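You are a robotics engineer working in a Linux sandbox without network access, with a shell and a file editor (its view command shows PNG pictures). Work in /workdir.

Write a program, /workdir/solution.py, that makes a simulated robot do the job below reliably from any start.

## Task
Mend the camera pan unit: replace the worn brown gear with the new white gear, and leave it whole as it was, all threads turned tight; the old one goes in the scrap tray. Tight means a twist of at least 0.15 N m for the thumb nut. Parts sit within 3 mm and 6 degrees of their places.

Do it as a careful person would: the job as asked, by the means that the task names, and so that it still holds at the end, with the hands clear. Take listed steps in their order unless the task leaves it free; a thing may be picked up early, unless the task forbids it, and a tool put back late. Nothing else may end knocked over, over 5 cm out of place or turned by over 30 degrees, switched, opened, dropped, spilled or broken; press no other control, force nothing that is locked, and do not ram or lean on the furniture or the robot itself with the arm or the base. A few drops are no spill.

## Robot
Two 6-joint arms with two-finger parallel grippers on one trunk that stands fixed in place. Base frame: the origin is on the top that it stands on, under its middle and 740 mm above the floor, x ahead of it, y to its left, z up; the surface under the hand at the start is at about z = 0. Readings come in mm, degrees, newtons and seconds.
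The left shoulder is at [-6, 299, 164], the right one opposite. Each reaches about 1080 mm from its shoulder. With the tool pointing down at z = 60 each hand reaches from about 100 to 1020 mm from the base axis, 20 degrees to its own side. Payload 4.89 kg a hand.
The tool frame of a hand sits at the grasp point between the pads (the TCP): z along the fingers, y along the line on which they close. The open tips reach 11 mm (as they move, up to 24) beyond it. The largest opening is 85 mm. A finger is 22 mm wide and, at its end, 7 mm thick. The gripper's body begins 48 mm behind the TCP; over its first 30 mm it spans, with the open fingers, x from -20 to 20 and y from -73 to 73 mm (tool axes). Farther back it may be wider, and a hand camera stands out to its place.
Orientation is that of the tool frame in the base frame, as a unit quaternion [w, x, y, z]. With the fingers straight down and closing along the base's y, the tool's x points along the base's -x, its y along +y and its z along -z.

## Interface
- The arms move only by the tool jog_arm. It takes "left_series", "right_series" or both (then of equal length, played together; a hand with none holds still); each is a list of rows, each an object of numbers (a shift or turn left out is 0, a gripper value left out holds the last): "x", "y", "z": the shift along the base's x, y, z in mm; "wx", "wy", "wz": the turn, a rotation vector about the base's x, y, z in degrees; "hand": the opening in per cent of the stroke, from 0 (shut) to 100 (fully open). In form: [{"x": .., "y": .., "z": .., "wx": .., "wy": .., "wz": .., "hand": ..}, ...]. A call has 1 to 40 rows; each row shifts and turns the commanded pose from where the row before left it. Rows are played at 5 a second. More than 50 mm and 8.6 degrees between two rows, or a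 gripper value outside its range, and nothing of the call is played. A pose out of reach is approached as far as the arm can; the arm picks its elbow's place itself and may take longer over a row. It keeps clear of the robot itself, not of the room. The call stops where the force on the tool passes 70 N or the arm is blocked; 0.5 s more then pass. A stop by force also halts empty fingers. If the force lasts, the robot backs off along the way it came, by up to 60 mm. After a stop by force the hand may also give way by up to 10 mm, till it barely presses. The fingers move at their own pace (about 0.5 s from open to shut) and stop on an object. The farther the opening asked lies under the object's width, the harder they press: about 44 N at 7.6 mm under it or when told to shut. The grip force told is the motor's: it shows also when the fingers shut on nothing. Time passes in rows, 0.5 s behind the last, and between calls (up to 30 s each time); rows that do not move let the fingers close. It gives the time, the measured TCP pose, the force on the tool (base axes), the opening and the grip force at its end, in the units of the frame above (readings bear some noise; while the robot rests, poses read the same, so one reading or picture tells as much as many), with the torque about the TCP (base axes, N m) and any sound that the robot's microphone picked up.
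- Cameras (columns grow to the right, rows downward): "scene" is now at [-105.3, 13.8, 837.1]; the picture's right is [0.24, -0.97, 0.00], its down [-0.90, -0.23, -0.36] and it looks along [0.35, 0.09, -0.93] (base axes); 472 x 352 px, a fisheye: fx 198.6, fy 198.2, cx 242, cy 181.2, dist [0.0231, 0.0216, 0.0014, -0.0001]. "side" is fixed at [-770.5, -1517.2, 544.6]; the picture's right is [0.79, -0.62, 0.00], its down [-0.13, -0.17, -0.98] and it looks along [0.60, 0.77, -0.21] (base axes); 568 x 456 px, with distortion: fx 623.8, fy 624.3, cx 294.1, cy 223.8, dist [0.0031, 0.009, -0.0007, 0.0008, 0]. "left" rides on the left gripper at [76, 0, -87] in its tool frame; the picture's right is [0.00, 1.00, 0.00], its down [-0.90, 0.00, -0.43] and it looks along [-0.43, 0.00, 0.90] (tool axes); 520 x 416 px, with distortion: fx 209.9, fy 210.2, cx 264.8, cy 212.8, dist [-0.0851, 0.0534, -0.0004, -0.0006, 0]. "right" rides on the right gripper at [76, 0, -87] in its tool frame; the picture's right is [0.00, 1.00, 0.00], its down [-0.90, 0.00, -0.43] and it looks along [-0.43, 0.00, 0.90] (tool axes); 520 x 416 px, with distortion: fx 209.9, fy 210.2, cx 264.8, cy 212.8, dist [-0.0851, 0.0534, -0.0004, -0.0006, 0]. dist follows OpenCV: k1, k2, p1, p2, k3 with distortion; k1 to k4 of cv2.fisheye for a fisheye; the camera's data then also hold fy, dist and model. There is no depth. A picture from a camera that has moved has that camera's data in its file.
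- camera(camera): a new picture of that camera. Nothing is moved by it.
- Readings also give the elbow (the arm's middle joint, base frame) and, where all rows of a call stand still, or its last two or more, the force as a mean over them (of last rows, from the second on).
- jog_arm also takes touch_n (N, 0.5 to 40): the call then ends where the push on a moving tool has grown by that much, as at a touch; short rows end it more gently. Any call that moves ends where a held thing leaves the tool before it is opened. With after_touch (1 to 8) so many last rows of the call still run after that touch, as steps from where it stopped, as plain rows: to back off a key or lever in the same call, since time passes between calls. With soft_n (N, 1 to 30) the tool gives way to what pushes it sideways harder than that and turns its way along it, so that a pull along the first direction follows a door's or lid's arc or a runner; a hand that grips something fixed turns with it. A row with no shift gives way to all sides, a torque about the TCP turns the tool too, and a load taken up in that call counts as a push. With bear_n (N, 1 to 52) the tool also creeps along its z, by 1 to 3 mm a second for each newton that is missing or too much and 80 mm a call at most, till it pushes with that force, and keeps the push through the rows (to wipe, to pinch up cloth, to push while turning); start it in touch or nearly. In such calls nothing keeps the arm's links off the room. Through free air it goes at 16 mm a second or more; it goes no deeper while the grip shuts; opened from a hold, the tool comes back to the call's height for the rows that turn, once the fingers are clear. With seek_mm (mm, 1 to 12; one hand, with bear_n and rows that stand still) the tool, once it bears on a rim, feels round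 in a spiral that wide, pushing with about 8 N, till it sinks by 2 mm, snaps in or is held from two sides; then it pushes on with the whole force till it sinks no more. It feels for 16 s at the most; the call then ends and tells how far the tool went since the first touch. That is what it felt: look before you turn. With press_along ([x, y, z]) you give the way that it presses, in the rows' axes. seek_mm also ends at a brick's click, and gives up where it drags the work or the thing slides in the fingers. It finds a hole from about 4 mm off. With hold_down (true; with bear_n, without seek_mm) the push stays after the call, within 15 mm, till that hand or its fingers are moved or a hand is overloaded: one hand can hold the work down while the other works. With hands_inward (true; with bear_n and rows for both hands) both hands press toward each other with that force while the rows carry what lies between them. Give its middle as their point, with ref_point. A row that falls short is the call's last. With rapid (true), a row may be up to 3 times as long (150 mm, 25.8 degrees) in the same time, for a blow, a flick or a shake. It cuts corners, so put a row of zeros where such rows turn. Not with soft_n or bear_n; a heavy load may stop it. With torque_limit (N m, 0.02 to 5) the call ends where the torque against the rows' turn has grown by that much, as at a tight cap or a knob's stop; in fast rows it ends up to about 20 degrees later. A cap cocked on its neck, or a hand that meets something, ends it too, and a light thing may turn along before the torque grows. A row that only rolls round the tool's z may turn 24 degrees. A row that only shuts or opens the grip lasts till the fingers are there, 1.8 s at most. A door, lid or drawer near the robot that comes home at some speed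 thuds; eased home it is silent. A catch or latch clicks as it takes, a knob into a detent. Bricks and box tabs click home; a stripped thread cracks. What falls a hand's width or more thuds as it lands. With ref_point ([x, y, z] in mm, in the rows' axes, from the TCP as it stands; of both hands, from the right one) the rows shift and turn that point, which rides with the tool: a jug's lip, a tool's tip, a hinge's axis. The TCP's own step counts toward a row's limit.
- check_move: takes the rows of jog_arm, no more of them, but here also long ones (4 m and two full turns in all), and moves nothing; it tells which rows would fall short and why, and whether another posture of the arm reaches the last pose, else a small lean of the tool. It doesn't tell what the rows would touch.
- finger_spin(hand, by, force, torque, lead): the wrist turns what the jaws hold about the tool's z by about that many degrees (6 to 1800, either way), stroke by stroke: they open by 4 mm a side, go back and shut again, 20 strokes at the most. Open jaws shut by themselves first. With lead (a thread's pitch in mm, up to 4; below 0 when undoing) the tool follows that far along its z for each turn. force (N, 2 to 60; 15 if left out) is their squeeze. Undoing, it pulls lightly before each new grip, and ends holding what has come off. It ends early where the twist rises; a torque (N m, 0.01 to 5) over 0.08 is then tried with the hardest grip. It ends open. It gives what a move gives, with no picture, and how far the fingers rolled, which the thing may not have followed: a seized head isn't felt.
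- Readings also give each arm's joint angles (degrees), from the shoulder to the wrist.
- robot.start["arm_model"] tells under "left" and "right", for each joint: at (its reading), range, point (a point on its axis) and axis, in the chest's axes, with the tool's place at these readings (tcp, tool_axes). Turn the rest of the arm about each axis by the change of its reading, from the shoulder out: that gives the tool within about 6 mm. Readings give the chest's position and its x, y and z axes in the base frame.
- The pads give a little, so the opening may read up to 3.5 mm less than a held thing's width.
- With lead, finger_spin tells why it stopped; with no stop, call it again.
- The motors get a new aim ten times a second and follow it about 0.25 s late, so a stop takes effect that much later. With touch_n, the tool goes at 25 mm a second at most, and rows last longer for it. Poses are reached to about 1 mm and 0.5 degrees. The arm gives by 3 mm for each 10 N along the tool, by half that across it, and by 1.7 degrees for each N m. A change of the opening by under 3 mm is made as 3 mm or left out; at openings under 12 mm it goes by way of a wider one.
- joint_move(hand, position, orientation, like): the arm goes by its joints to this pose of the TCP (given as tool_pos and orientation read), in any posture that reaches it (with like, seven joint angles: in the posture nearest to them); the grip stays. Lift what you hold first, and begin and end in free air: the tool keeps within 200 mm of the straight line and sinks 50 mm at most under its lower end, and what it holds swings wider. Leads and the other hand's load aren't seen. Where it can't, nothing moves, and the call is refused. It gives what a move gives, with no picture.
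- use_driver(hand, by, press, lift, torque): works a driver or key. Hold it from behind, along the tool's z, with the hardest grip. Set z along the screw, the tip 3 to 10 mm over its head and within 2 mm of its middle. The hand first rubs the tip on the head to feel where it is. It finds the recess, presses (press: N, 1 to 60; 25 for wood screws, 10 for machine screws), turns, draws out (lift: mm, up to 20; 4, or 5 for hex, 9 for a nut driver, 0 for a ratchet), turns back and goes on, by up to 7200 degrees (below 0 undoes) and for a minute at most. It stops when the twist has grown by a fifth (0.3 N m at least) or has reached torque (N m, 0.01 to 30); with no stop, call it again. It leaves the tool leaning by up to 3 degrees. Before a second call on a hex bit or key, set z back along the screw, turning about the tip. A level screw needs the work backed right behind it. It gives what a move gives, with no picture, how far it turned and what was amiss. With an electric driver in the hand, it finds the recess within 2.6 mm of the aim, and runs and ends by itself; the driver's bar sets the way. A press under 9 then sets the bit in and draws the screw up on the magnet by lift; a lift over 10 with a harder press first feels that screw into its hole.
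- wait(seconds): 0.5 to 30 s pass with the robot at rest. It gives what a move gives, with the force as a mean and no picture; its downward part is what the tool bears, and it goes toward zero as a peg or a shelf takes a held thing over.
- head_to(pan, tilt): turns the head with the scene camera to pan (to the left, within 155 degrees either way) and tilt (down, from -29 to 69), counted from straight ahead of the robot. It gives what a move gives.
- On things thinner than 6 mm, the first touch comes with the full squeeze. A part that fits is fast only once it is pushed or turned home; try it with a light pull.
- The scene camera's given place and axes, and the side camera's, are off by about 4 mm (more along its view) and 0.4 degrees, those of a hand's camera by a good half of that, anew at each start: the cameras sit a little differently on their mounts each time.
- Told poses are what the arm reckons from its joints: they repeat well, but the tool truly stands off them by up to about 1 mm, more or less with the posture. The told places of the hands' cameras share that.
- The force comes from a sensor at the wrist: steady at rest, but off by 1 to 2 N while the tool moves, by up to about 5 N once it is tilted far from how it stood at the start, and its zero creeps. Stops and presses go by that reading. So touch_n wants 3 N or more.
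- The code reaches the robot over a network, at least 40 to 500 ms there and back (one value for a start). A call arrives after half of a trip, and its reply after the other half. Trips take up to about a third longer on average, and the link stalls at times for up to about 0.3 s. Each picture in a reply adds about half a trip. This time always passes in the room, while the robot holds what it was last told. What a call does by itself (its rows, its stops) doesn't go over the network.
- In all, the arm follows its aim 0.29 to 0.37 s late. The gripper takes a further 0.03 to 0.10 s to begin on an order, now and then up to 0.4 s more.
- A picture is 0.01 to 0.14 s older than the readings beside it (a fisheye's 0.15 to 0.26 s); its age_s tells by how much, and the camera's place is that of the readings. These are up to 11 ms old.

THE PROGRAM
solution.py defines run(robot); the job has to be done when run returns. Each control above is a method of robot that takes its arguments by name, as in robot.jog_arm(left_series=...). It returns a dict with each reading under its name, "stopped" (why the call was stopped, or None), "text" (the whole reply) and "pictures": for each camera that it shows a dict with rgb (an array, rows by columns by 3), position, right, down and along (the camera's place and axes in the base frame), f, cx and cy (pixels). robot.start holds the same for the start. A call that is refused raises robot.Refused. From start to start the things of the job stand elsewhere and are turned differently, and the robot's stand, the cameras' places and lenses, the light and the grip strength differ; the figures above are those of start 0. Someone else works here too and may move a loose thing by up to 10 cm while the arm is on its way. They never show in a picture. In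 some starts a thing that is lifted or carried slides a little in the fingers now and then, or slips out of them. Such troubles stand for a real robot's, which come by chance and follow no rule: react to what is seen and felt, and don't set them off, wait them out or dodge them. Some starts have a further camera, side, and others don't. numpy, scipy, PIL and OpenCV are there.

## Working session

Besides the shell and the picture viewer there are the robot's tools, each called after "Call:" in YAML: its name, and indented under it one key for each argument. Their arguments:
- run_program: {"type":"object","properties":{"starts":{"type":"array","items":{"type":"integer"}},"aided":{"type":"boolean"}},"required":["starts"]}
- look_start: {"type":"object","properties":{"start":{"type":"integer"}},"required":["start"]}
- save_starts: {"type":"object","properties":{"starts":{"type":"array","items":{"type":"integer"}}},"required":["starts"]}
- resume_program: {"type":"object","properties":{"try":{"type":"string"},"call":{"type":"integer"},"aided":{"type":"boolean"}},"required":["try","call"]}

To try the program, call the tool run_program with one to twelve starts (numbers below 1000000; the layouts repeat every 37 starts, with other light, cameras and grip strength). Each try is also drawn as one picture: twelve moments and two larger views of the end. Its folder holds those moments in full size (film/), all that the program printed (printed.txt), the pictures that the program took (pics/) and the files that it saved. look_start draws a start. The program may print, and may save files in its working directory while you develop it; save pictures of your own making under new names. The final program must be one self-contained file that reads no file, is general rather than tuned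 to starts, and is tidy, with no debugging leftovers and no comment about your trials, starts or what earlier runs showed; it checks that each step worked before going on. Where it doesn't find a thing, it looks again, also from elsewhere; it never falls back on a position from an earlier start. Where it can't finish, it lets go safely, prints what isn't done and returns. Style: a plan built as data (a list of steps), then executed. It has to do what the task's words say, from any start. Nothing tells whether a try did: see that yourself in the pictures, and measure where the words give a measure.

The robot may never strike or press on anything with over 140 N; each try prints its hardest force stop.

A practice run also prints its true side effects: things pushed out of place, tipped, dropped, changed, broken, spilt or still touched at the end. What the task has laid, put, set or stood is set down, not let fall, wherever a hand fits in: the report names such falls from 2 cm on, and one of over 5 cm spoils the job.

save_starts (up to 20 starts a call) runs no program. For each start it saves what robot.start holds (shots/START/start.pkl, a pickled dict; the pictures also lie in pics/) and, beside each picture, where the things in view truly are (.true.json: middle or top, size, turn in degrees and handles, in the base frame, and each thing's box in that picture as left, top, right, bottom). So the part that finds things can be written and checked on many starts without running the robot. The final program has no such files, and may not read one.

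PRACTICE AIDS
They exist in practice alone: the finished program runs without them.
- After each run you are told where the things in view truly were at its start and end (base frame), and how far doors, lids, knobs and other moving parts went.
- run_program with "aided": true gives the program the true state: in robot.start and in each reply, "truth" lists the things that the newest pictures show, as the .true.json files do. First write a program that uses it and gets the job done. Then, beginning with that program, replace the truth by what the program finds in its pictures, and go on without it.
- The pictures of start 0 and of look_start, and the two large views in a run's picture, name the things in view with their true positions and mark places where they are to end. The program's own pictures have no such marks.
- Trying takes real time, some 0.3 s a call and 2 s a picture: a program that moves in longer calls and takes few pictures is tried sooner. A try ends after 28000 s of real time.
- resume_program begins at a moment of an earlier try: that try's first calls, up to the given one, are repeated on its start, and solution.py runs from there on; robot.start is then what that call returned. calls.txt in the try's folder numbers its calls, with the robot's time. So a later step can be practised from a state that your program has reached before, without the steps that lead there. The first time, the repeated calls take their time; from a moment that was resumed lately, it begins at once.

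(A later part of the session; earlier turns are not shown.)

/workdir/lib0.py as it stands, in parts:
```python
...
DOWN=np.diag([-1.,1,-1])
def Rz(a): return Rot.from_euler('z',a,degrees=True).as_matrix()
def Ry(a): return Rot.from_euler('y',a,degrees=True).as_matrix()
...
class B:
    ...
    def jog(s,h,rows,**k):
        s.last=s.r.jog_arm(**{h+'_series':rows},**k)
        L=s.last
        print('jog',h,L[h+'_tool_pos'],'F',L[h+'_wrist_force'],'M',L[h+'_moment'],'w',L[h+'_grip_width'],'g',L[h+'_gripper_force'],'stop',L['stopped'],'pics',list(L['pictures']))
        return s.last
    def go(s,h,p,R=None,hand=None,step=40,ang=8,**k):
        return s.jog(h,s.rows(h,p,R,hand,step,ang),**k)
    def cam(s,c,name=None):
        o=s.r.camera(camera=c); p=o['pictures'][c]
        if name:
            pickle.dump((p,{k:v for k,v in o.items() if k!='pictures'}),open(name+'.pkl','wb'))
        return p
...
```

View /workdir/v/a.png

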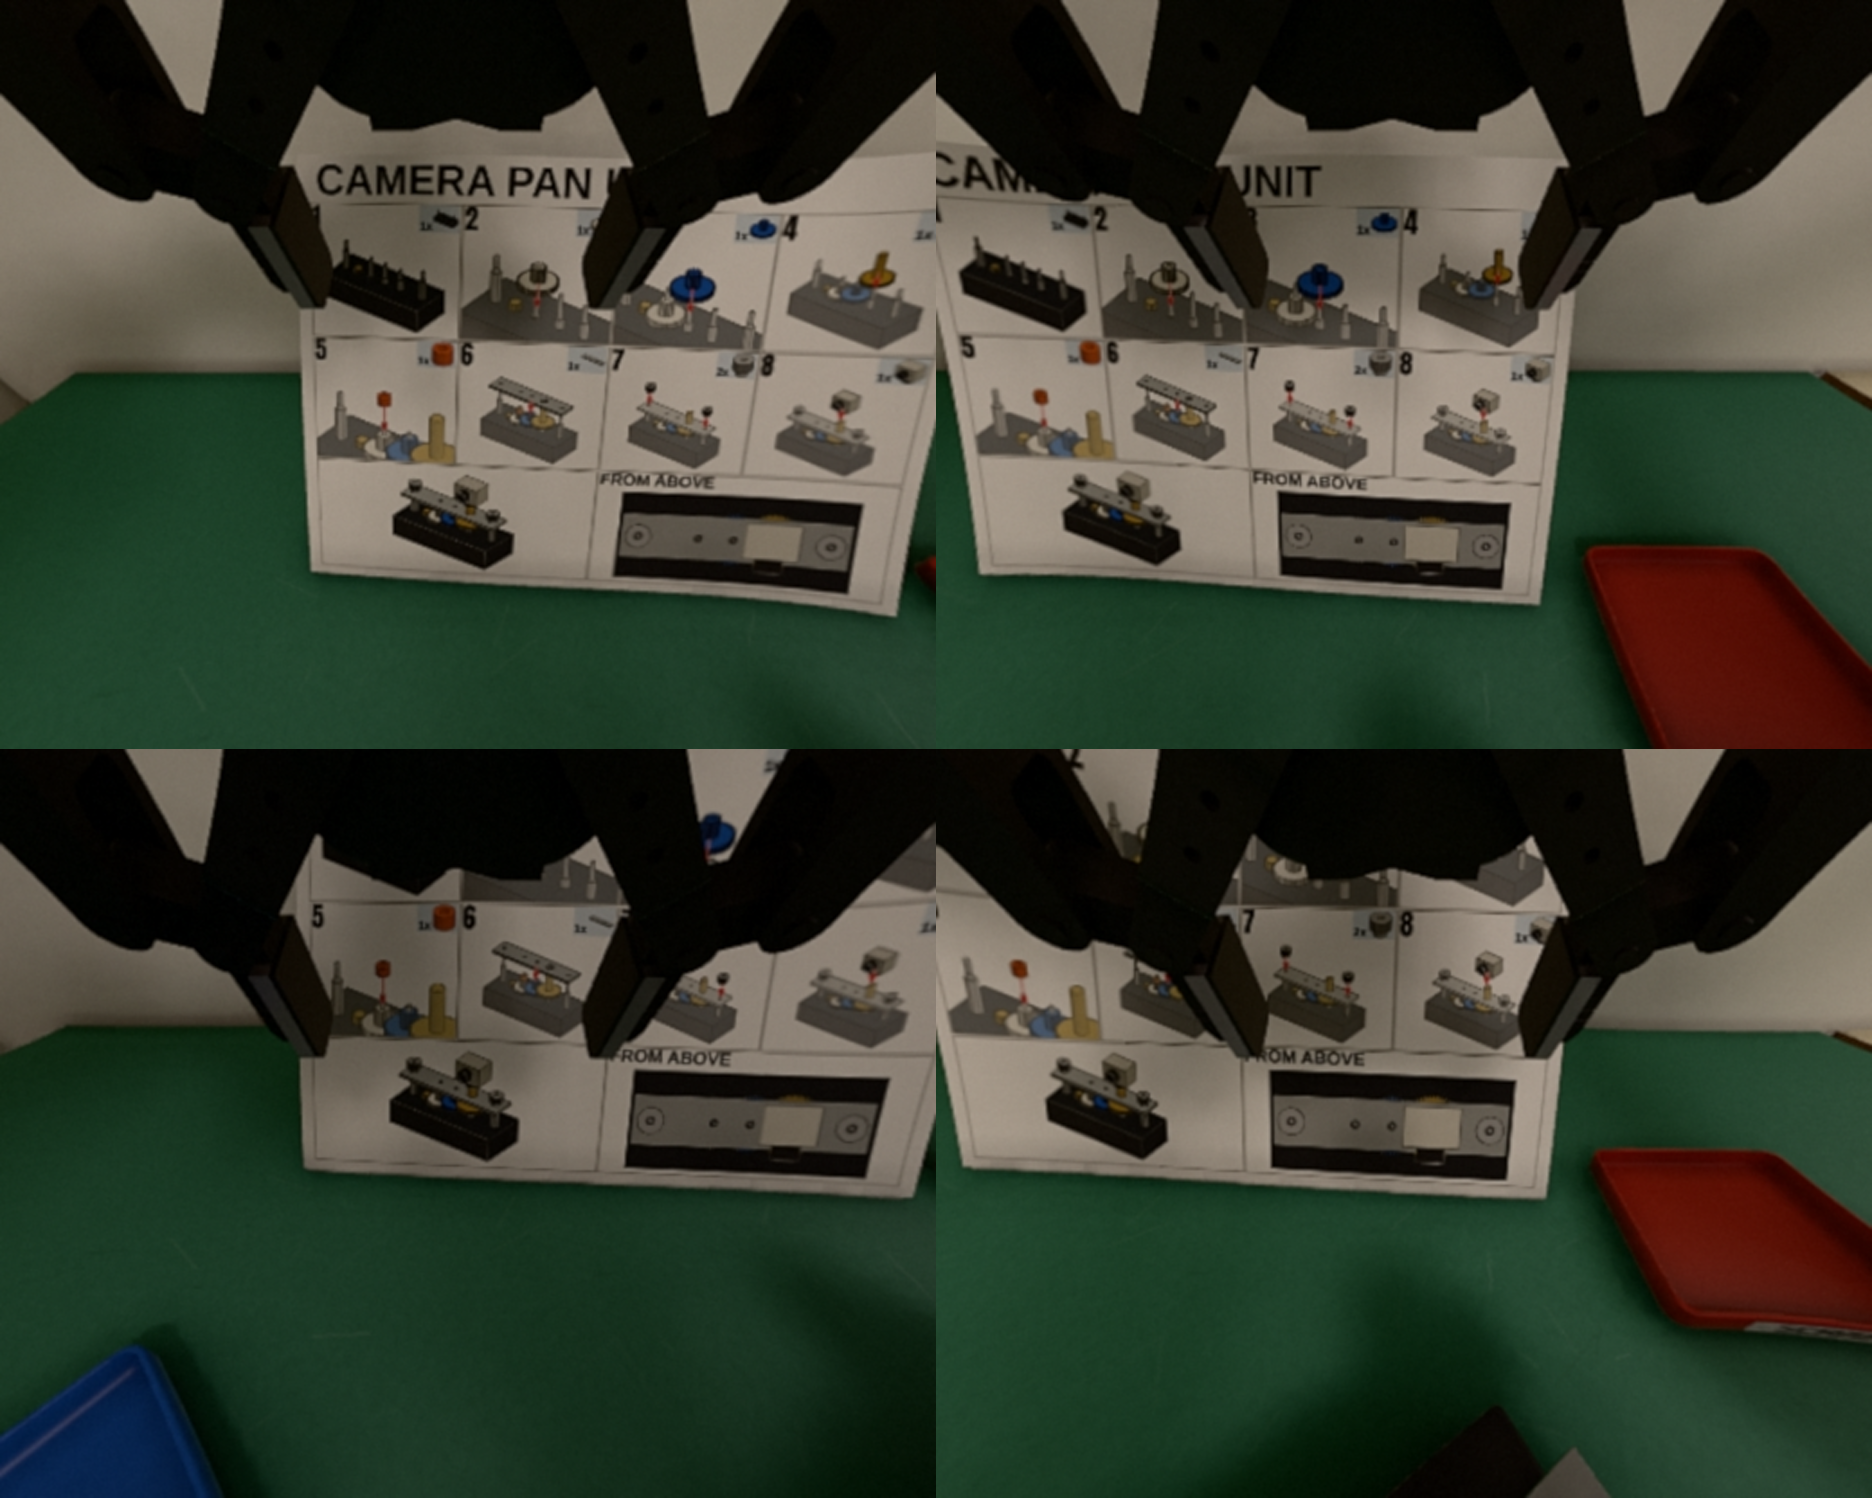

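View /workdir/v/b.png

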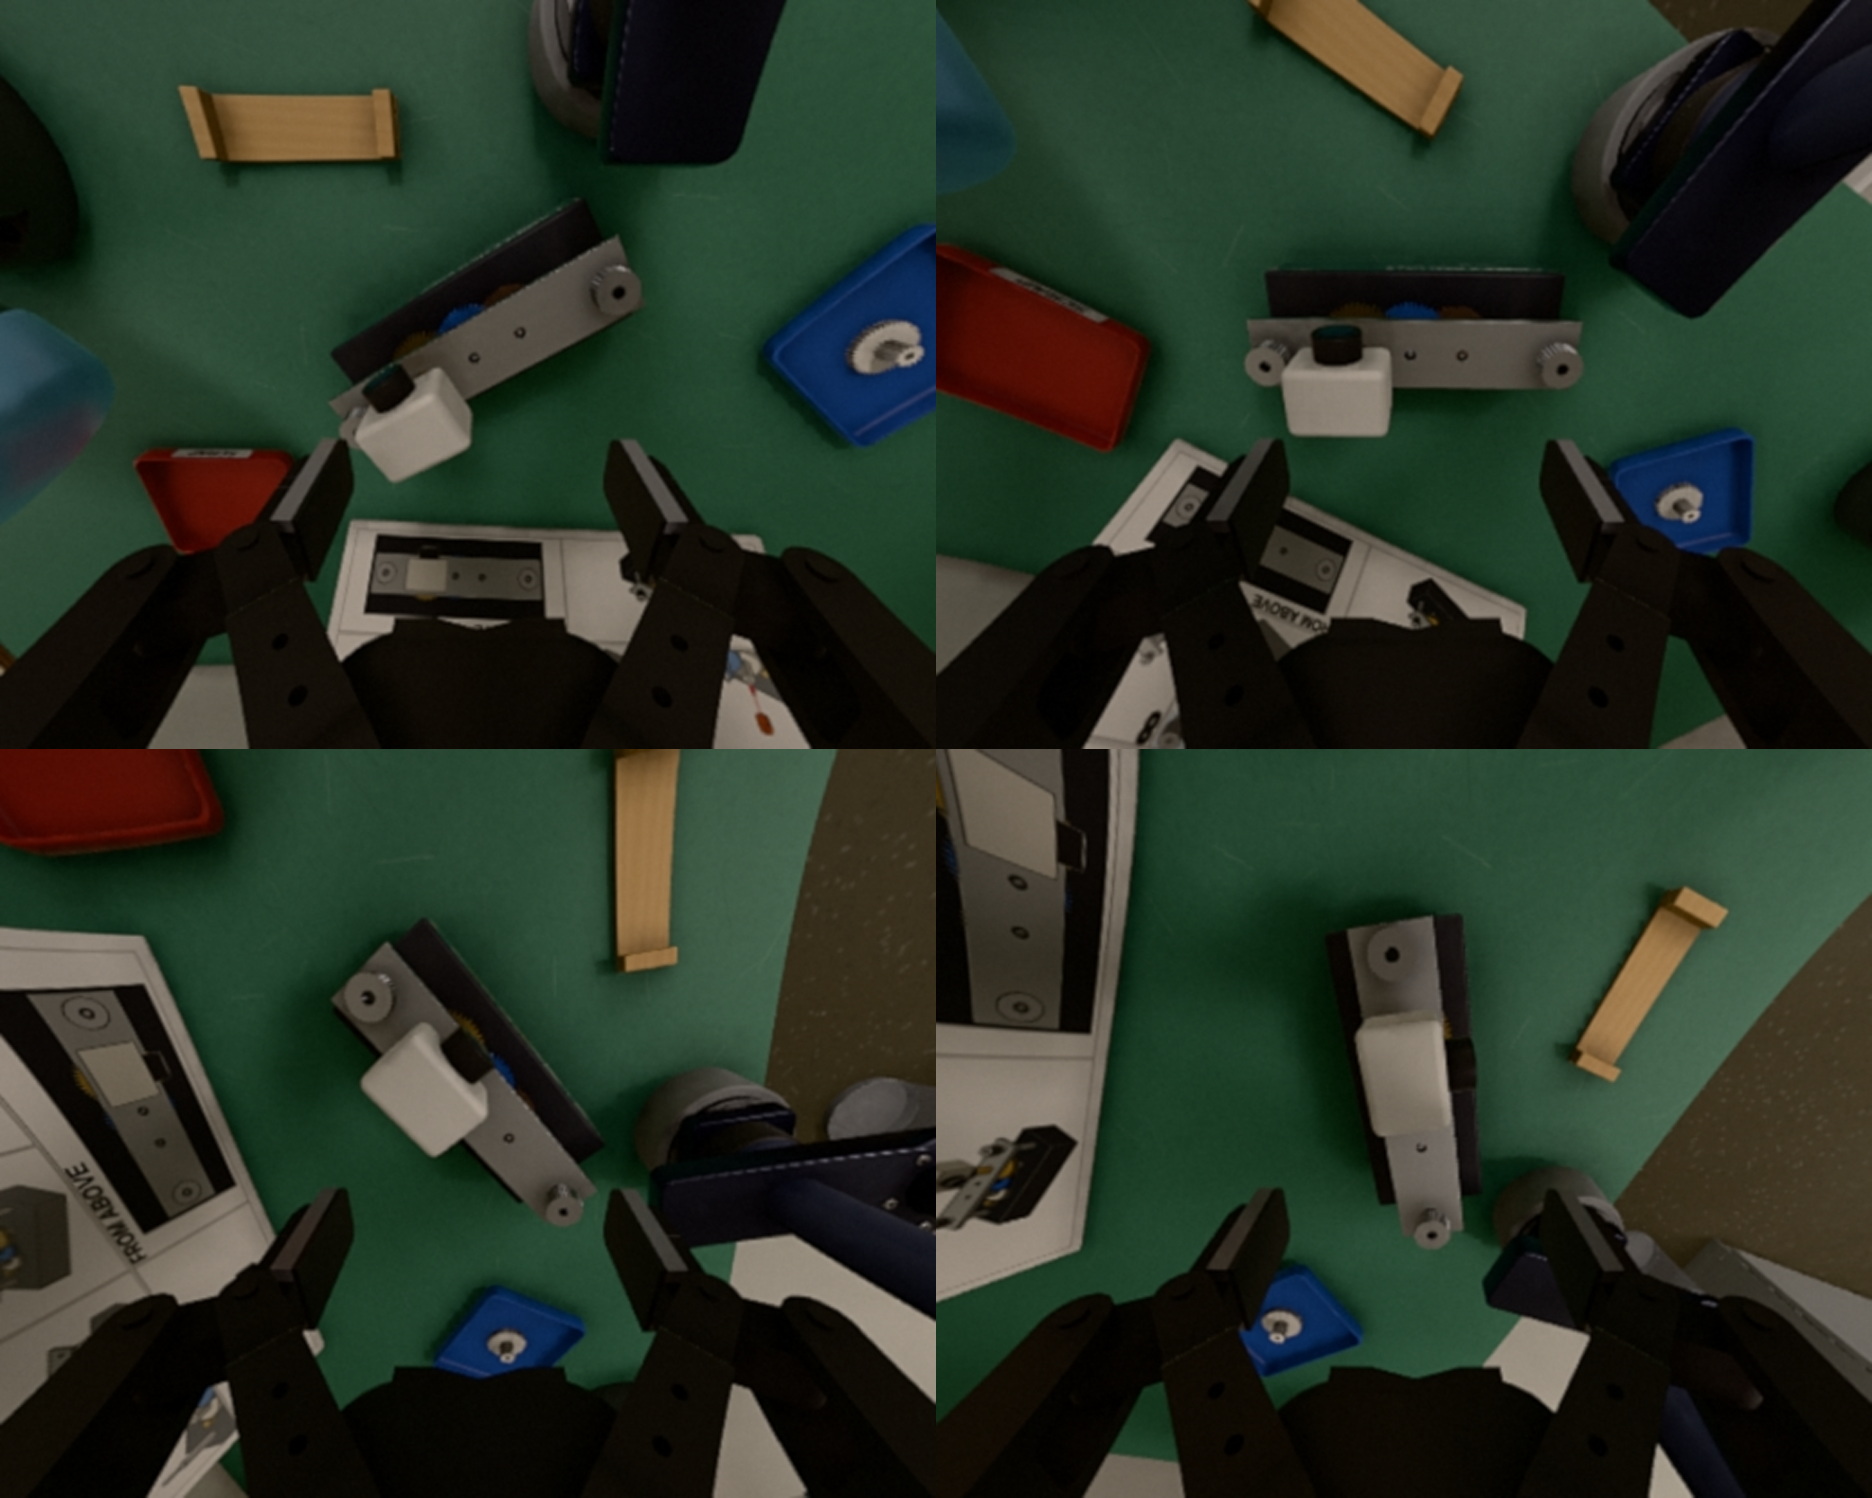

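```bash
cd /workdir; cat lib0.py > solution.py; cat >> solution.py <<'E'
def run(robot):
    b=B(robot)
    h='left'
    b.go(h,[480,0,370])
    b.go(h,[300,0,370])
    b.go(h,[300,0,260],Ry(-45)@DOWN)
    for y,z,x in [(130,255,455),(0,255,450),(-130,255,440),(-130,185,405),(0,185,415),(130,185,420)]:
        b.go(h,[x,y,z],Ry(-45)@DOWN); b.cam(h,f'leaf{y}_{z}')
    b.go(h,[300,0,300],DOWN)
    c=np.array([167,-79,0.]); U=Rz(-59)
    b.go(h,[260,0,250],Rz(-149)@DOWN)
    for k,(u,v,z,t) in enumerate([(0,60,100,45),(-40,55,85,48),(40,60,110,45)]):
        b.go(h,c+U@[u,v,z],Rz(-149)@Ry(-t)@DOWN); b.cam(h,f'back{k}')
    b.go(h,[260,0,250],Rz(-149)@DOWN)
    b.go(h,[300,200,250],Rz(-60)@DOWN)
    b.go(h,[189,235,70],Rz(-60)@DOWN); b.cam(h,'w0')
    b.go(h,[189+15,235-26,60],Rz(-60)@DOWN); b.cam(h,'w1')
    b.go(h,[189-10,235+17,55],Rz(-60)@Ry(-35)@DOWN); b.cam(h,'w2')
    b.go(h,[300,350,250],Rz(-60)@DOWN)
    h='right'
    b.go(h,[300,-300,300])
    b.go(h,c+U@[0,-60,220],Rz(31)@DOWN)
    for k,(u,v,z,t) in enumerate([(0,-60,100,45),(-20,-55,85,48),(40,-60,110,45)]):
        b.go(h,c+U@[u,v,z],Rz(31)@Ry(-t)@DOWN); b.cam(h,f'front{k}'); print(b.last['text'])
E
```

```text
(no output)
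```

Call:
run_program:
  starts: [0]
  aided: true

```text
start 0: the program ran to its end; ended at 51 s after 40 calls; force stops 0; side effects: none; picture: runs/005_start0/film.png
truly, at the start (base frame, mm): pan unit housing middle [167.0, -79.0, 48.0], turned -59.0 degrees; white gear middle [189.0, 235.0, 15.0], turned -129.0 degrees; blue gear middle [168.0, -81.0, 65.0], turned -59.0 degrees; brass output gear middle [184.0, -108.0, 87.0], turned -59.0 degrees; bearing plate middle [167.0, -79.0, 81.0], turned -59.0 degrees; thumb nut middle [128.0, -12.0, 92.0], turned -59.0 degrees; study camera middle [179.0, -111.0, 123.0], turned -59.0 degrees; worn brown gear middle [153.0, -56.0, 57.0], turned -59.0 degrees; pan scrap top [349.0, -318.0, 4.0], turned -90.0 degrees; pan unit leaflet middle [482.0, -2.0, 133.0], turned -93.0 degrees; scrap tray middle [349.0, -318.0, 9.0], turned -90.0 degrees
truly, at the end (base frame, mm): pan unit housing middle [167.0, -79.0, 48.0], turned -59.0 degrees; white gear middle [189.0, 235.0, 15.0], turned -129.0 degrees; blue gear middle [168.0, -81.0, 65.0], turned -59.0 degrees; brass output gear middle [184.0, -108.0, 87.0], turned -59.0 degrees; orange spacer middle [153.0, -56.0, 72.0], turned -59.0 degrees; bearing plate middle [167.0, -79.0, 81.0], turned -59.0 degrees; thumb nut middle [128.0, -12.0, 92.0], turned -59.0 degrees; thumb nut middle [207.0, -146.0, 92.0], turned -59.0 degrees; study camera middle [179.0, -111.0, 123.0], turned -59.0 degrees; worn brown gear middle [153.0, -56.0, 57.0], turned -59.0 degrees; pan scrap top [349.0, -318.0, 4.0], turned -90.0 degrees; plate rest middle [45.0, -190.0, 9.0], turned -90.0 degrees; spares tray middle [189.0, 235.0, 9.0], turned -129.0 degrees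; scrap tray middle [349.0, -318.0, 9.0], turned -90.0 degrees; pan unit leaflet middle [482.0, -2.0, 133.0], turned -93.0 degrees
 36.1]
right_elbow: [22.1, -529.0, 573.0]
right hand out of reach, approached as far as the arm can: row 6 (row 6: the arm would meet the robot's body; short by 18.0 mm and 7.0 degrees)
right joints allow a turn about the tool's z of: [130.0, -210.0]
chest position: [0.2, -0.0, 164.0]
chest axes: [[1.0, 0.0, 0.0], [0.0, 1.0, 0.0], [0.0, 0.0, 1.0]]
head pan, tilt: [14.2, 68.8]
jog right [116.0, -109.3, 118.0] F [-1.6, -0.8, -0.8] M [0.14, -0.18, -0.06] w 85.3 g 0.1 stop None pics []
t: 49.1
left_tool_pos: [299.4, 349.2, 249.9]
left_orientation: [-0.001, 0.503, 0.864, -0.002]
left_wrist_force: [-0.1, 0.0, -0.1]
left_moment: [0.02, -0.02, 0.0]
left_grip_width: 85.3
left_gripper_force: 0.1
left_joint angles: [-16.0, -41.3, 0.0, 130.0, 88.5, 90.0, -76.4]
left_elbow: [-207.9, 336.0, 483.2]
right_tool_pos: [116.0, -109.3, 118.0]
right_orientation: [0.317, -0.254, 0.91, 0.088]
right_wrist_force: [-1.6, -0.8, -0.8]
right_moment: [0.14, -0.18, -0.06]
right_grip_width: 85.3
right_gripper_force: 0.1
right_joint angles: [74.1, -15.7, 0.0, 159.3, 173.5, 115.1, 36.1]
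right_elbow: [22.1, -529.0, 573.0]
right hand out of reach, approached as far as the arm can: row 1 (row 1: the arm would meet the robot's body; short by 19.0 mm and 5.0 degrees)
right joints allow a turn about the tool's z of: [130.0, -210.0]
chest position: [0.2, -0.0, 164.0]
chest axes: [[1.0, 0.0, 0.0], [0.0, 1.0, 0.0], [0.0, 0.0, 1.0]]
head pan, tilt: [14.2, 68.8]
jog right [116.0, -109.3, 118.1] F [-1.1, -1.2, -0.5] M [0.17, -0.11, 0.0] w 85.3 g 0.1 stop None pics []
t: 50.4
left_tool_pos: [299.4, 349.2, 250.0]
left_orientation: [-0.001, 0.503, 0.864, -0.002]
left_wrist_force: [-0.2, 0.0, 0.1]
left_moment: [0.01, -0.04, -0.01]
left_grip_width: 85.3
left_gripper_force: 0.0
left_joint angles: [-16.0, -41.3, 0.0, 130.0, 88.5, 89.9, -76.4]
left_elbow: [-207.9, 336.0, 483.2]
right_tool_pos: [116.0, -109.3, 118.1]
right_orientation: [0.317, -0.254, 0.91, 0.088]
right_wrist_force: [-1.1, -1.2, -0.5]
right_moment: [0.17, -0.11, 0.0]
right_grip_width: 85.3
right_gripper_force: 0.1
right_joint angles: [74.1, -15.7, 0.0, 159.3, 173.5, 115.1, 36.1]
right_elbow: [22.1, -529.0, 573.0]
right hand out of reach, approached as far as the arm can: row 1 (row 1: the arm would meet the robot's body; short by 21.0 mm and 3.0 degrees)
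right joints allow a turn about the tool's z of: [130.0, -210.0]
chest position: [0.2, -0.0, 164.0]
chest axes: [[1.0, 0.0, 0.0], [0.0, 1.0, 0.0], [0.0, 0.0, 1.0]]
head pan, tilt: [14.2, 68.8]
```

```bash
cd /workdir; ls runs/005_start0; cat > vw.py <<'E'
import cv2,numpy as np,pickle,sys
def load(f):
    if f.endswith('.pkl'):
        o=pickle.load(open(f,'rb')); p=o[0] if isinstance(o,tuple) else o
        return p['rgb'][...,::-1].copy()
    return cv2.imread(f)
def m(fs,out,cols=2,sc=1.8,rot=False,crop=None,gamma=0.7,lab=True):
    ims=[]
    for f in fs:
        i=load(f)
        if crop: i=i[crop[1]:crop[3],crop[0]:crop[2]]
        if rot: i=i[::-1,::-1]
        i=cv2.resize(i,None,fx=sc,fy=sc,interpolation=cv2.INTER_CUBIC)
        i=(255*(i/255.)**gamma).astype(np.uint8)
        if lab: cv2.putText(i,f.split('/')[-1],(4,14),0,0.5,(0,255,255),1)
        ims.append(i)
    while len(ims)%cols: ims.append(ims[0]*0)
    cv2.imwrite(out,np.vstack([np.hstack(ims[i:i+cols]) for i in range(0,len(ims),cols)]))
E
python3 - <<'E'
from vw import *
P='runs/005_start0/'
m([P+f'leaf{y}_{z}.pkl' for y,z in [(130,255),(0,255),(-130,255),(130,185),(0,185),(-130,185)]],'v/a.png',3,1.9,True,(90,0,440,300))
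m([P+f'{n}.pkl' for n in ['back0','back1','front0','w2']],'v/b.png',2,2.3,True,(60,60,460,330))
E
```

```text
back0.pkl
back1.pkl
back2.pkl
calls.txt
film
film.png
front0.pkl
front1.pkl
front2.pkl
leaf-130_185.pkl
leaf-130_255.pkl
leaf0_185.pkl
leaf0_255.pkl
leaf130_185.pkl
leaf130_255.pkl
pics
printed.txt
solution.py
w0.pkl
w1.pkl
w2.pkl
```

View /workdir/v/a.png

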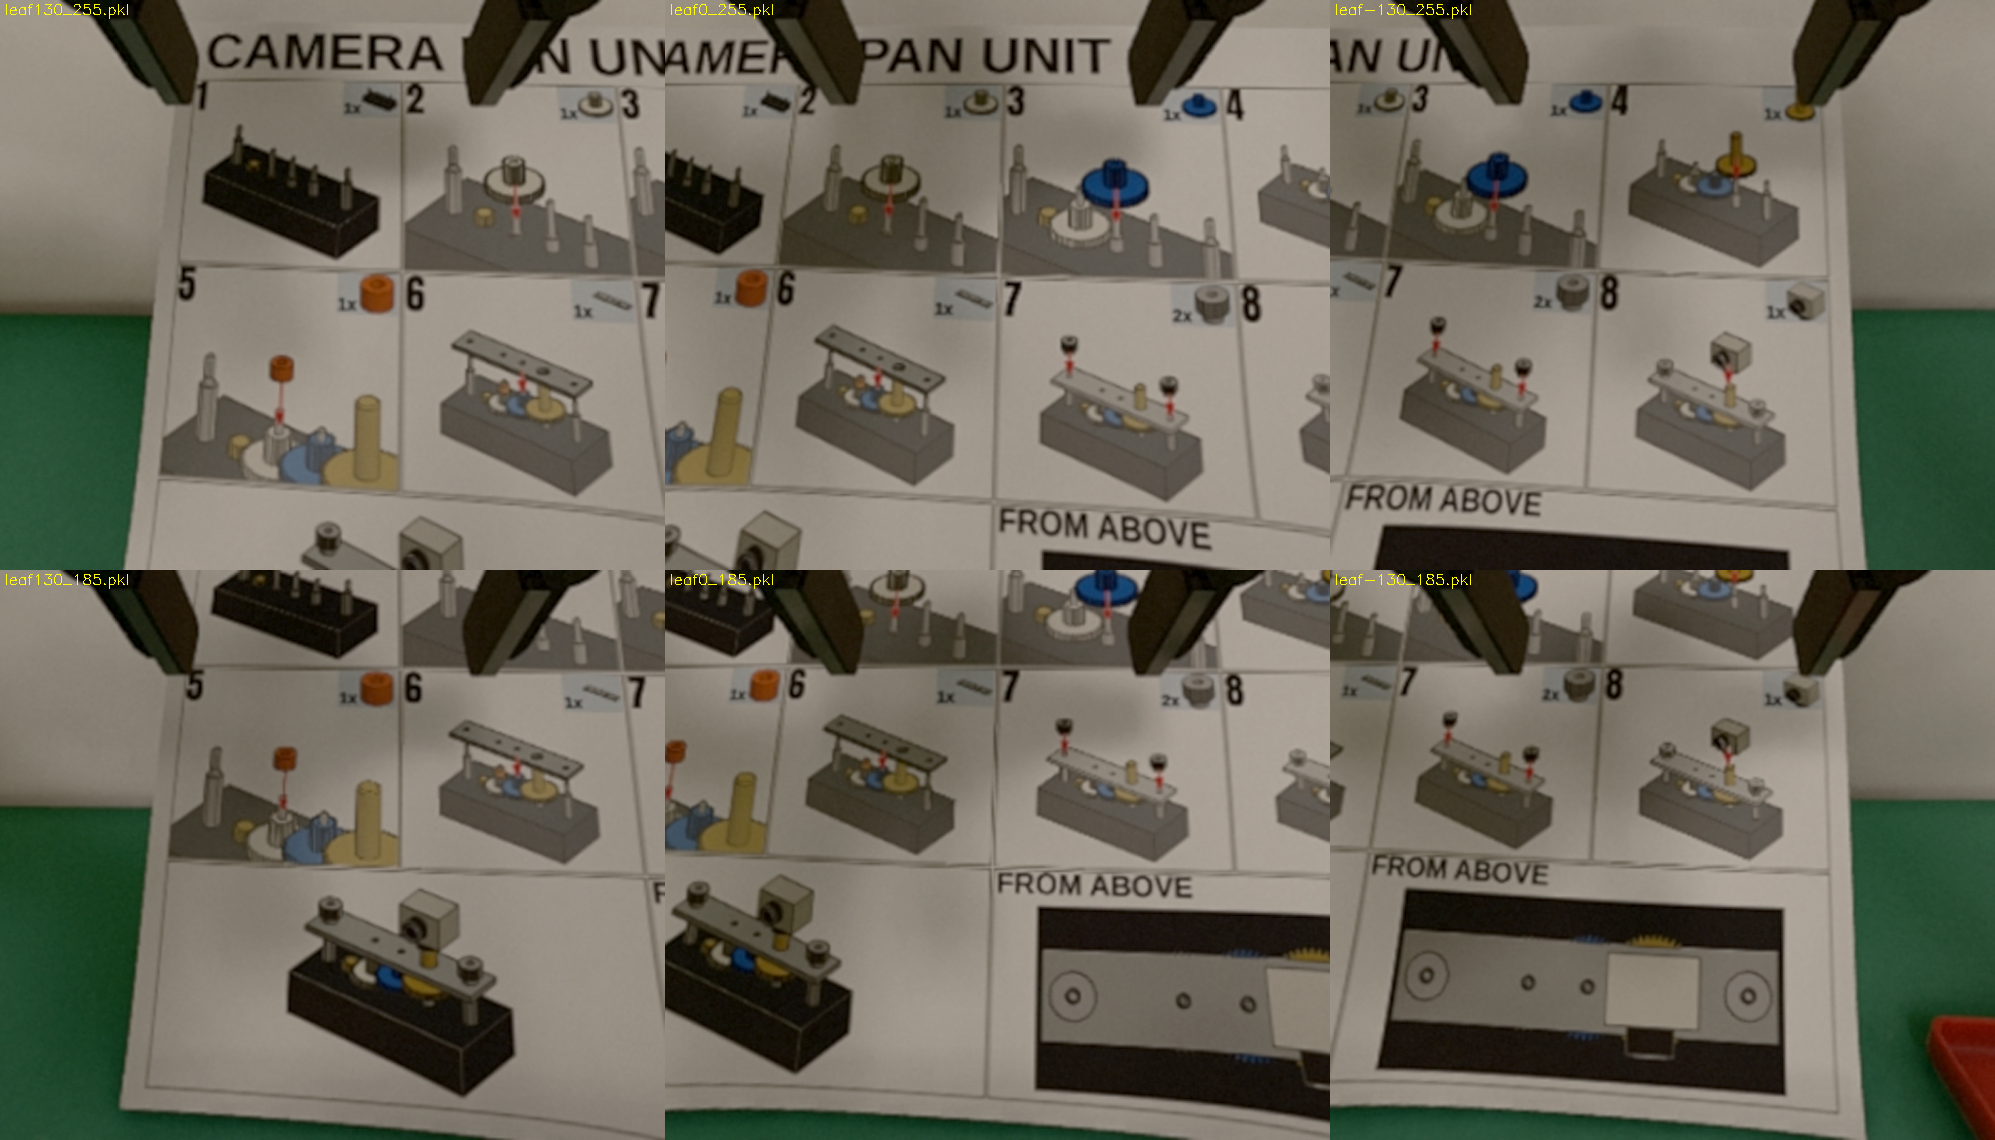

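View /workdir/v/b.png

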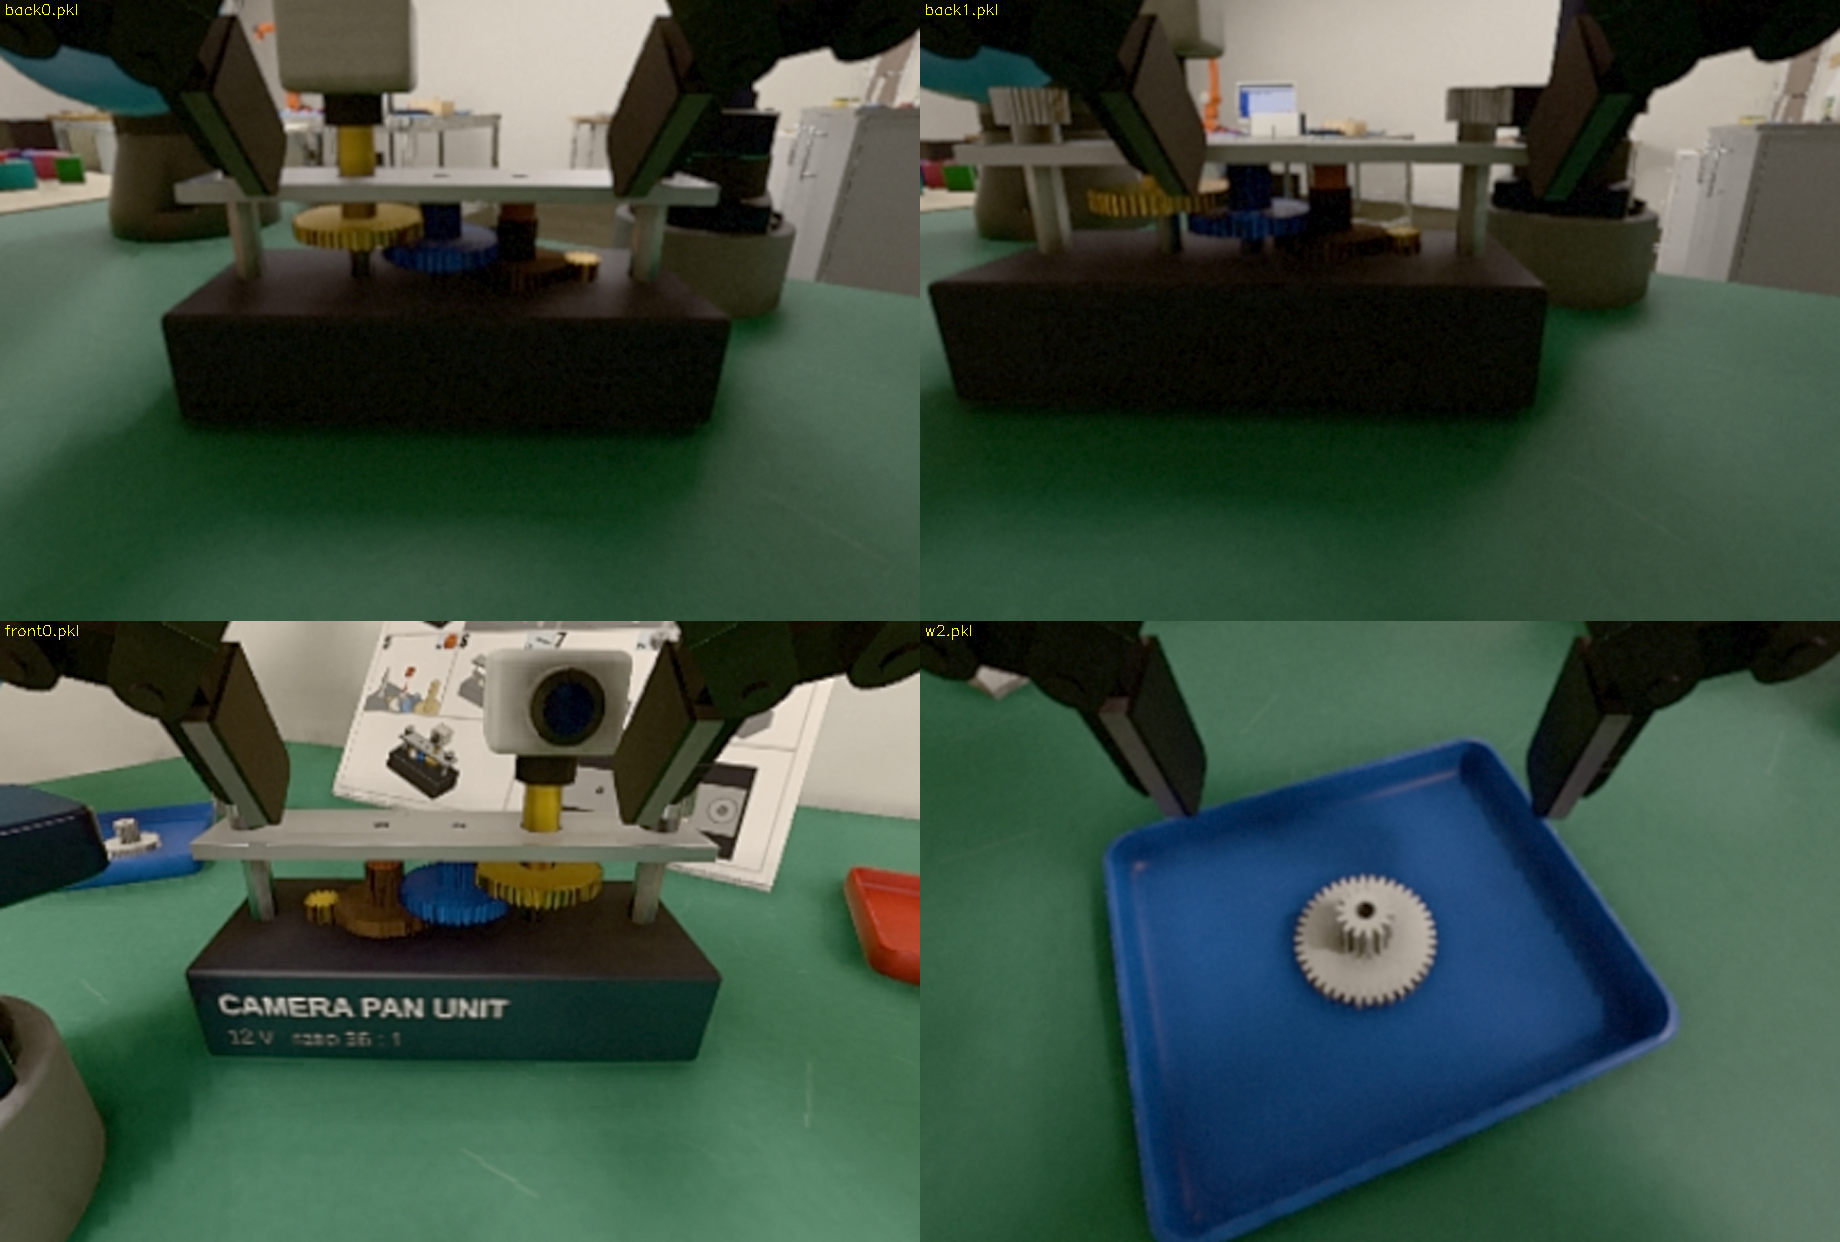

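```bash
cd /workdir; cat lib0.py > solution.py; cat >> solution.py <<'E'
def run(robot):
    b=B(robot)
    h='left'
    def tr(*ns):
        for t in b.last.get('truth',[]):
            if any(n in t['name'] for n in ns): print('   T',t['name'],t.get('centre'),t.get('size'),t.get('yaw'),t.get('tilt'),t.get('foot_top_z'))
    def cam(n):
        o=robot.camera(camera=h); b.last=o
        pickle.dump((o['pictures'][h],{k:v for k,v in o.items() if k!='pictures'}),open(n+'.pkl','wb'))
    b.go(h,[480,0,370]); b.go(h,[300,0,370])
    c=np.array([167,-79,0.]); U=Rz(-59)
    R=Rz(-59)@DOWN
    # finger tip length against the mat
    b.go(h,[280,90,60],R)
    for o in [100,70,50,25,12]:
        b.jog(h,[dict(hand=o)]); b.jog(h,[dict(z=-10)]*6,touch_n=4)
        b.last=robot.wait(seconds=0.5); print('mat',o,b.last['left_tool_pos'],b.last['left_wrist_force'],b.last['left_grip_width'])
        b.go(h,[280,90,40]); cam(f'fing{o}')
    b.go(h,[280,90,220],Rz(-149)@DOWN,hand=75)
    R=Rz(-149)@DOWN
    b.go(h,c+U@[33,0,220],R)
    b.go(h,c+U@[33,0,144],R,step=20); cam('c0')
    b.jog(h,[dict(hand=45)])
    b.jog(h,[{}]*3)
    for i in range(10):
        b.jog(h,[dict(z=1.5),{},{}]); 
    cam('c1'); tr('study','housing','brass')
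    b.go(h,c+U@[33,0,200],R,step=20); cam('c2');tr('study','housing','brass')
    b.go(h,[300,60,200],R)
    b.go(h,[300,60,60],R)
    b.jog(h,[dict(z=-5)]*6,touch_n=3); print(b.last['text'])
    b.jog(h,[dict(hand=75)]); cam('c3');tr('study')
    b.go(h,[300,60,200],R);cam('c4');tr('study')
    b.go(h,c+U@[33,0,150],R); cam('s0')
    b.go(h,c+U@[0,0,150],R); cam('s1')
    R=Rz(-59)@DOWN
    b.go(h,c+U@[78,0,160],R,hand=45)
    b.go(h,c+U@[78,0,115],R,step=20); cam('n0')
    for i in range(3):
        b.last=robot.finger_spin(hand=h,by=-1800,lead=-1.0,torque=0.6,force=20); print(b.last['text']); cam(f'n{i+1}'); tr('nut','housing')
        if b.last['left_grip_width']<23: break
E
```

```text
(no output)
```

Call:
run_program:
  starts: [0]
  aided: true

```text
start 0: the program crashed; ended at 34 s after 28 calls; force stops 0; side effects: none; picture: runs/006_start0/film.png
truly, at the start (base frame, mm): pan unit housing middle [167.0, -79.0, 48.0], turned -59.0 degrees; white gear middle [189.0, 235.0, 15.0], turned -129.0 degrees; blue gear middle [168.0, -81.0, 65.0], turned -59.0 degrees; brass output gear middle [184.0, -108.0, 87.0], turned -59.0 degrees; bearing plate middle [167.0, -79.0, 81.0], turned -59.0 degrees; thumb nut middle [128.0, -12.0, 92.0], turned -59.0 degrees; study camera middle [179.0, -111.0, 123.0], turned -59.0 degrees; worn brown gear middle [153.0, -56.0, 57.0], turned -59.0 degrees; pan scrap top [349.0, -318.0, 4.0], turned -90.0 degrees; pan unit leaflet middle [482.0, -2.0, 133.0], turned -93.0 degrees; scrap tray middle [349.0, -318.0, 9.0], turned -90.0 degrees
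truly, at the end (base frame, mm): pan unit housing middle [167.0, -79.0, 48.0], turned -59.0 degrees; white gear middle [189.0, 235.0, 15.0], turned -129.0 degrees; blue gear middle [168.0, -81.0, 65.0], turned -59.0 degrees; brass output gear middle [184.0, -108.0, 87.0], turned -59.0 degrees; orange spacer middle [153.0, -56.0, 72.0], turned -59.0 degrees; bearing plate middle [167.0, -79.0, 81.0], turned -59.0 degrees; thumb nut middle [128.0, -12.0, 92.0], turned -59.0 degrees; thumb nut middle [207.0, -146.0, 92.0], turned -59.0 degrees; study camera middle [179.0, -111.0, 123.0], turned -59.0 degrees; worn brown gear middle [153.0, -56.0, 57.0], turned -59.0 degrees; pan scrap top [349.0, -318.0, 4.0], turned -90.0 degrees; spares tray middle [189.0, 235.0, 9.0], turned -129.0 degrees; pan unit leaflet middle [482.0, -2.0, 133.0], turned -93.0 degrees; plate rest middle [45.0, -190.0, 9.0], turned -90.0 degrees; scrap tray middle [349.0, -318.0, 9.0], turned -90.0 degrees
pics []
mat 70 [279.9, 90.6, 18.8] [-0.6, -0.2, 1.2] 59.0
jog left [280.3, 89.6, 39.7] F [-0.1, -0.1, -0.2] M [0.04, 0.01, 0.0] w 59.0 g 0.1 stop None pics []
jog left [280.3, 89.6, 39.8] F [0.1, -0.2, -0.4] M [0.03, 0.02, 0.01] w 42.5 g 0.0 stop None pics []
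jog left [280.3, 89.4, 22.1] F [0.3, 0.2, 1.7] M [-0.05, 0.04, 0.03] w 42.5 g 0.1 stop stopped in row 3 (left hand): the force on the tool changed by as much as was asked; the commanded pose now lies on the row's line, as far along as the tool got pics []
mat 50 [280.3, 89.4, 22.1] [0.3, -0.1, 1.0] 42.5
jog left [279.9, 90.3, 39.7] F [0.1, 0.0, -0.2] M [-0.01, 0.02, -0.02] w 42.5 g 0.0 stop None pics []
jog left [279.8, 90.2, 39.7] F [0.0, 0.1, -0.3] M [-0.01, 0.0, -0.01] w 21.2 g 0.1 stop None pics []
jog left [279.8, 90.3, 24.0] F [0.1, -0.1, 1.3] M [-0.02, -0.03, 0.01] w 21.2 g 0.0 stop stopped in row 3 (left hand): the force on the tool changed by as much as was asked; the commanded pose now lies on the row's line, as far along as the tool got pics []
mat 25 [279.8, 90.3, 24.0] [-0.4, 0.0, 0.8] 21.2
jog left [279.8, 89.8, 39.9] F [0.3, 0.3, -0.2] M [-0.02, 0.04, -0.01] w 21.2 g 0.0 stop None pics []
jog left [279.8, 90.0, 39.8] F [0.1, 0.0, -0.2] M [0.02, 0.03, -0.01] w 10.4 g 0.1 stop None pics []
jog left [279.6, 90.2, 24.3] F [0.2, 0.4, 0.9] M [-0.08, 0.01, 0.02] w 10.4 g 0.0 stop stopped in row 3 (left hand): the force on the tool changed by as much as was asked; the commanded pose now lies on the row's line, as far along as the tool got pics []
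mat 12 [279.6, 90.2, 24.3] [0.0, 0.4, 0.3] 10.4
jog left [279.9, 89.4, 40.0] F [-0.1, 0.0, -0.4] M [-0.01, -0.02, 0.0] w 10.4 g 0.0 stop None pics []
Traceback (most recent call last):
  File "solution.py", line 56, in run
    b.go(h,[280,90,220],Rz(-149)@DOWN,hand=75)
    ~~~~^^^^^^^^^^^^^^^^^^^^^^^^^^^^^^^^^^^^^^
  File "solution.py", line 29, in go
    return s.jog(h,s.rows(h,p,R,hand,step,ang),**k)
                   ~~~~~~^^^^^^^^^^^^^^^^^^^^^
  File "solution.py", line 15, in rows
    p0,R0=s.pose(h)
          ~~~~~~^^^
  File "solution.py", line 13, in pose
    def pose(s,h): return np.array(s.last[h+'_tool_pos'],float), q2R(s.last[h+'_orientation'])
                                   ~~~~~~^^^^^^^^^^^^^^^
KeyError: 'left_tool_pos'
```

```bash
cd /workdir; grep '^mat' runs/006_start0/printed.txt; cat > lib0.py <<'E'
import numpy as np, cv2, json, pickle
from scipy.spatial.transform import Rotation as Rot
def q2R(q): return Rot.from_quat([q[1],q[2],q[3],q[0]]).as_matrix()
DOWN=np.diag([-1.,1,-1])
def Rz(a): return Rot.from_euler('z',a,degrees=True).as_matrix()
def Ry(a): return Rot.from_euler('y',a,degrees=True).as_matrix()
def Rx(a): return Rot.from_euler('x',a,degrees=True).as_matrix()
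class B:
    def __init__(s,robot,h='left'):
        s.r=robot; s.last=robot.start; s.h=h; s.truth=robot.start.get('truth',[])
        if h+'_tool_pos' not in s.last: s.last=robot.wait(seconds=0.5)
    def pose(s): return np.array(s.last[s.h+'_tool_pos'],float), q2R(s.last[s.h+'_orientation'])
    def rows(s,p,R=None,hand=None,step=40,ang=8):
        p0,R0=s.pose()
        d=np.array(p,float)-p0
        w=np.zeros(3) if R is None else Rot.from_matrix(R@R0.T).as_rotvec(degrees=True)
        n=int(max(1,np.ceil(np.linalg.norm(d)/step),np.ceil(np.linalg.norm(w)/ang)))
        row=dict(x=d[0]/n,y=d[1]/n,z=d[2]/n,wx=w[0]/n,wy=w[1]/n,wz=w[2]/n)
        row={k:float(v) for k,v in row.items()}
        if hand is not None: row['hand']=hand
        return [dict(row) for _ in range(n)]
    def show(s,tag=''):
        L=s.last;h=s.h
        ex=[l for l in L['text'].split('\n') if not l.startswith(('t:','left_','right_','chest','head','left joints','right joints'))]
        print(tag,L['t'],L[h+'_tool_pos'],'F',L[h+'_wrist_force'],'M',L[h+'_moment'],'w',L[h+'_grip_width'],'g',L[h+'_gripper_force'],' | '.join(ex).replace("the force on the tool changed by as much as was asked; the commanded pose now lies on the row's line, as far along as the tool got",'TOUCH'))
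    def jog(s,rows,q=False,**k):
        s.last=s.r.jog_arm(**{s.h+'_series':rows},**k)
        if not q or s.last['stopped']: s.show('jog')
        return s.last
    def go(s,p,R=None,hand=None,step=40,ang=8,q=True,**k):
        return s.jog(s.rows(p,R,hand,step,ang),q=q,**k)
    def spin(s,**k):
        s.last=s.r.finger_spin(hand=s.h,**k); s.show('spin')
    def cam(s,name,*ns):
        o=s.r.camera(camera=s.h); p=o['pictures'][s.h]; s.truth=o.get('truth',[])
        pickle.dump((p,{k:v for k,v in s.last.items() if k not in('pictures','truth')},s.truth,s.h),open(name+'.pkl','wb'))
        for t in s.truth:
            if any(n in t['name'] for n in ns): print('   T',name,t['name'],t.get('centre'),t.get('size'),t.get('yaw'),t.get('tilt'),t.get('foot_top_z'))
        return p
E
cat lib0.py > solution.py; cat >> solution.py <<'E'
def run(robot):
    b=B(robot)
    b.go([480,0,370]); b.go([300,0,370])
    c=np.array([167,-79,0.]); U=Rz(-59)
    R=Rz(-149)@DOWN
    b.go([280,90,220],R,hand=75)
    b.go(c+U@[33,0,220],R)
    b.go(c+U@[33,0,144],R,step=20); b.cam('c0')
    b.jog([dict(hand=45)])
    b.jog([{}]*3)
    for i in range(10):
        b.jog([dict(z=1.5),{},{}]); 
    b.cam('c1','study','housing','brass')
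    b.go(c+U@[33,0,200],R,step=20); b.cam('c2','study','housing','brass')
    b.go([300,60,200],R)
    b.go([300,60,60],R)
    b.jog([dict(z=-5)]*6,touch_n=3)
    b.jog([dict(hand=75)]); b.cam('c3','study')
    b.go([300,60,200],R);b.cam('c4','study')
    b.go(c+U@[33,0,150],R); b.cam('s0')
    b.go(c+U@[0,0,150],R); b.cam('s1')
    R=Rz(-59)@DOWN
    b.go(c+U@[78,0,160],R,hand=45)
    b.go(c+U@[78,0,113],R,step=20); b.cam('n0')
    for i in range(3):
        b.spin(by=-1800,lead=-1.0,torque=0.6,force=20); b.cam(f'n{i+1}','nut','housing')
        if b.last['left_grip_width']<23: break
E
```

```text
mat 100 [280.4, 89.4, 10.3] [0.2, 0.0, 1.2] 85.3
mat 70 [279.9, 90.6, 18.8] [-0.6, -0.2, 1.2] 59.0
mat 50 [280.3, 89.4, 22.1] [0.3, -0.1, 1.0] 42.5
mat 25 [279.8, 90.3, 24.0] [-0.4, 0.0, 0.8] 21.2
mat 12 [279.6, 90.2, 24.3] [0.0, 0.4, 0.3] 10.4
```

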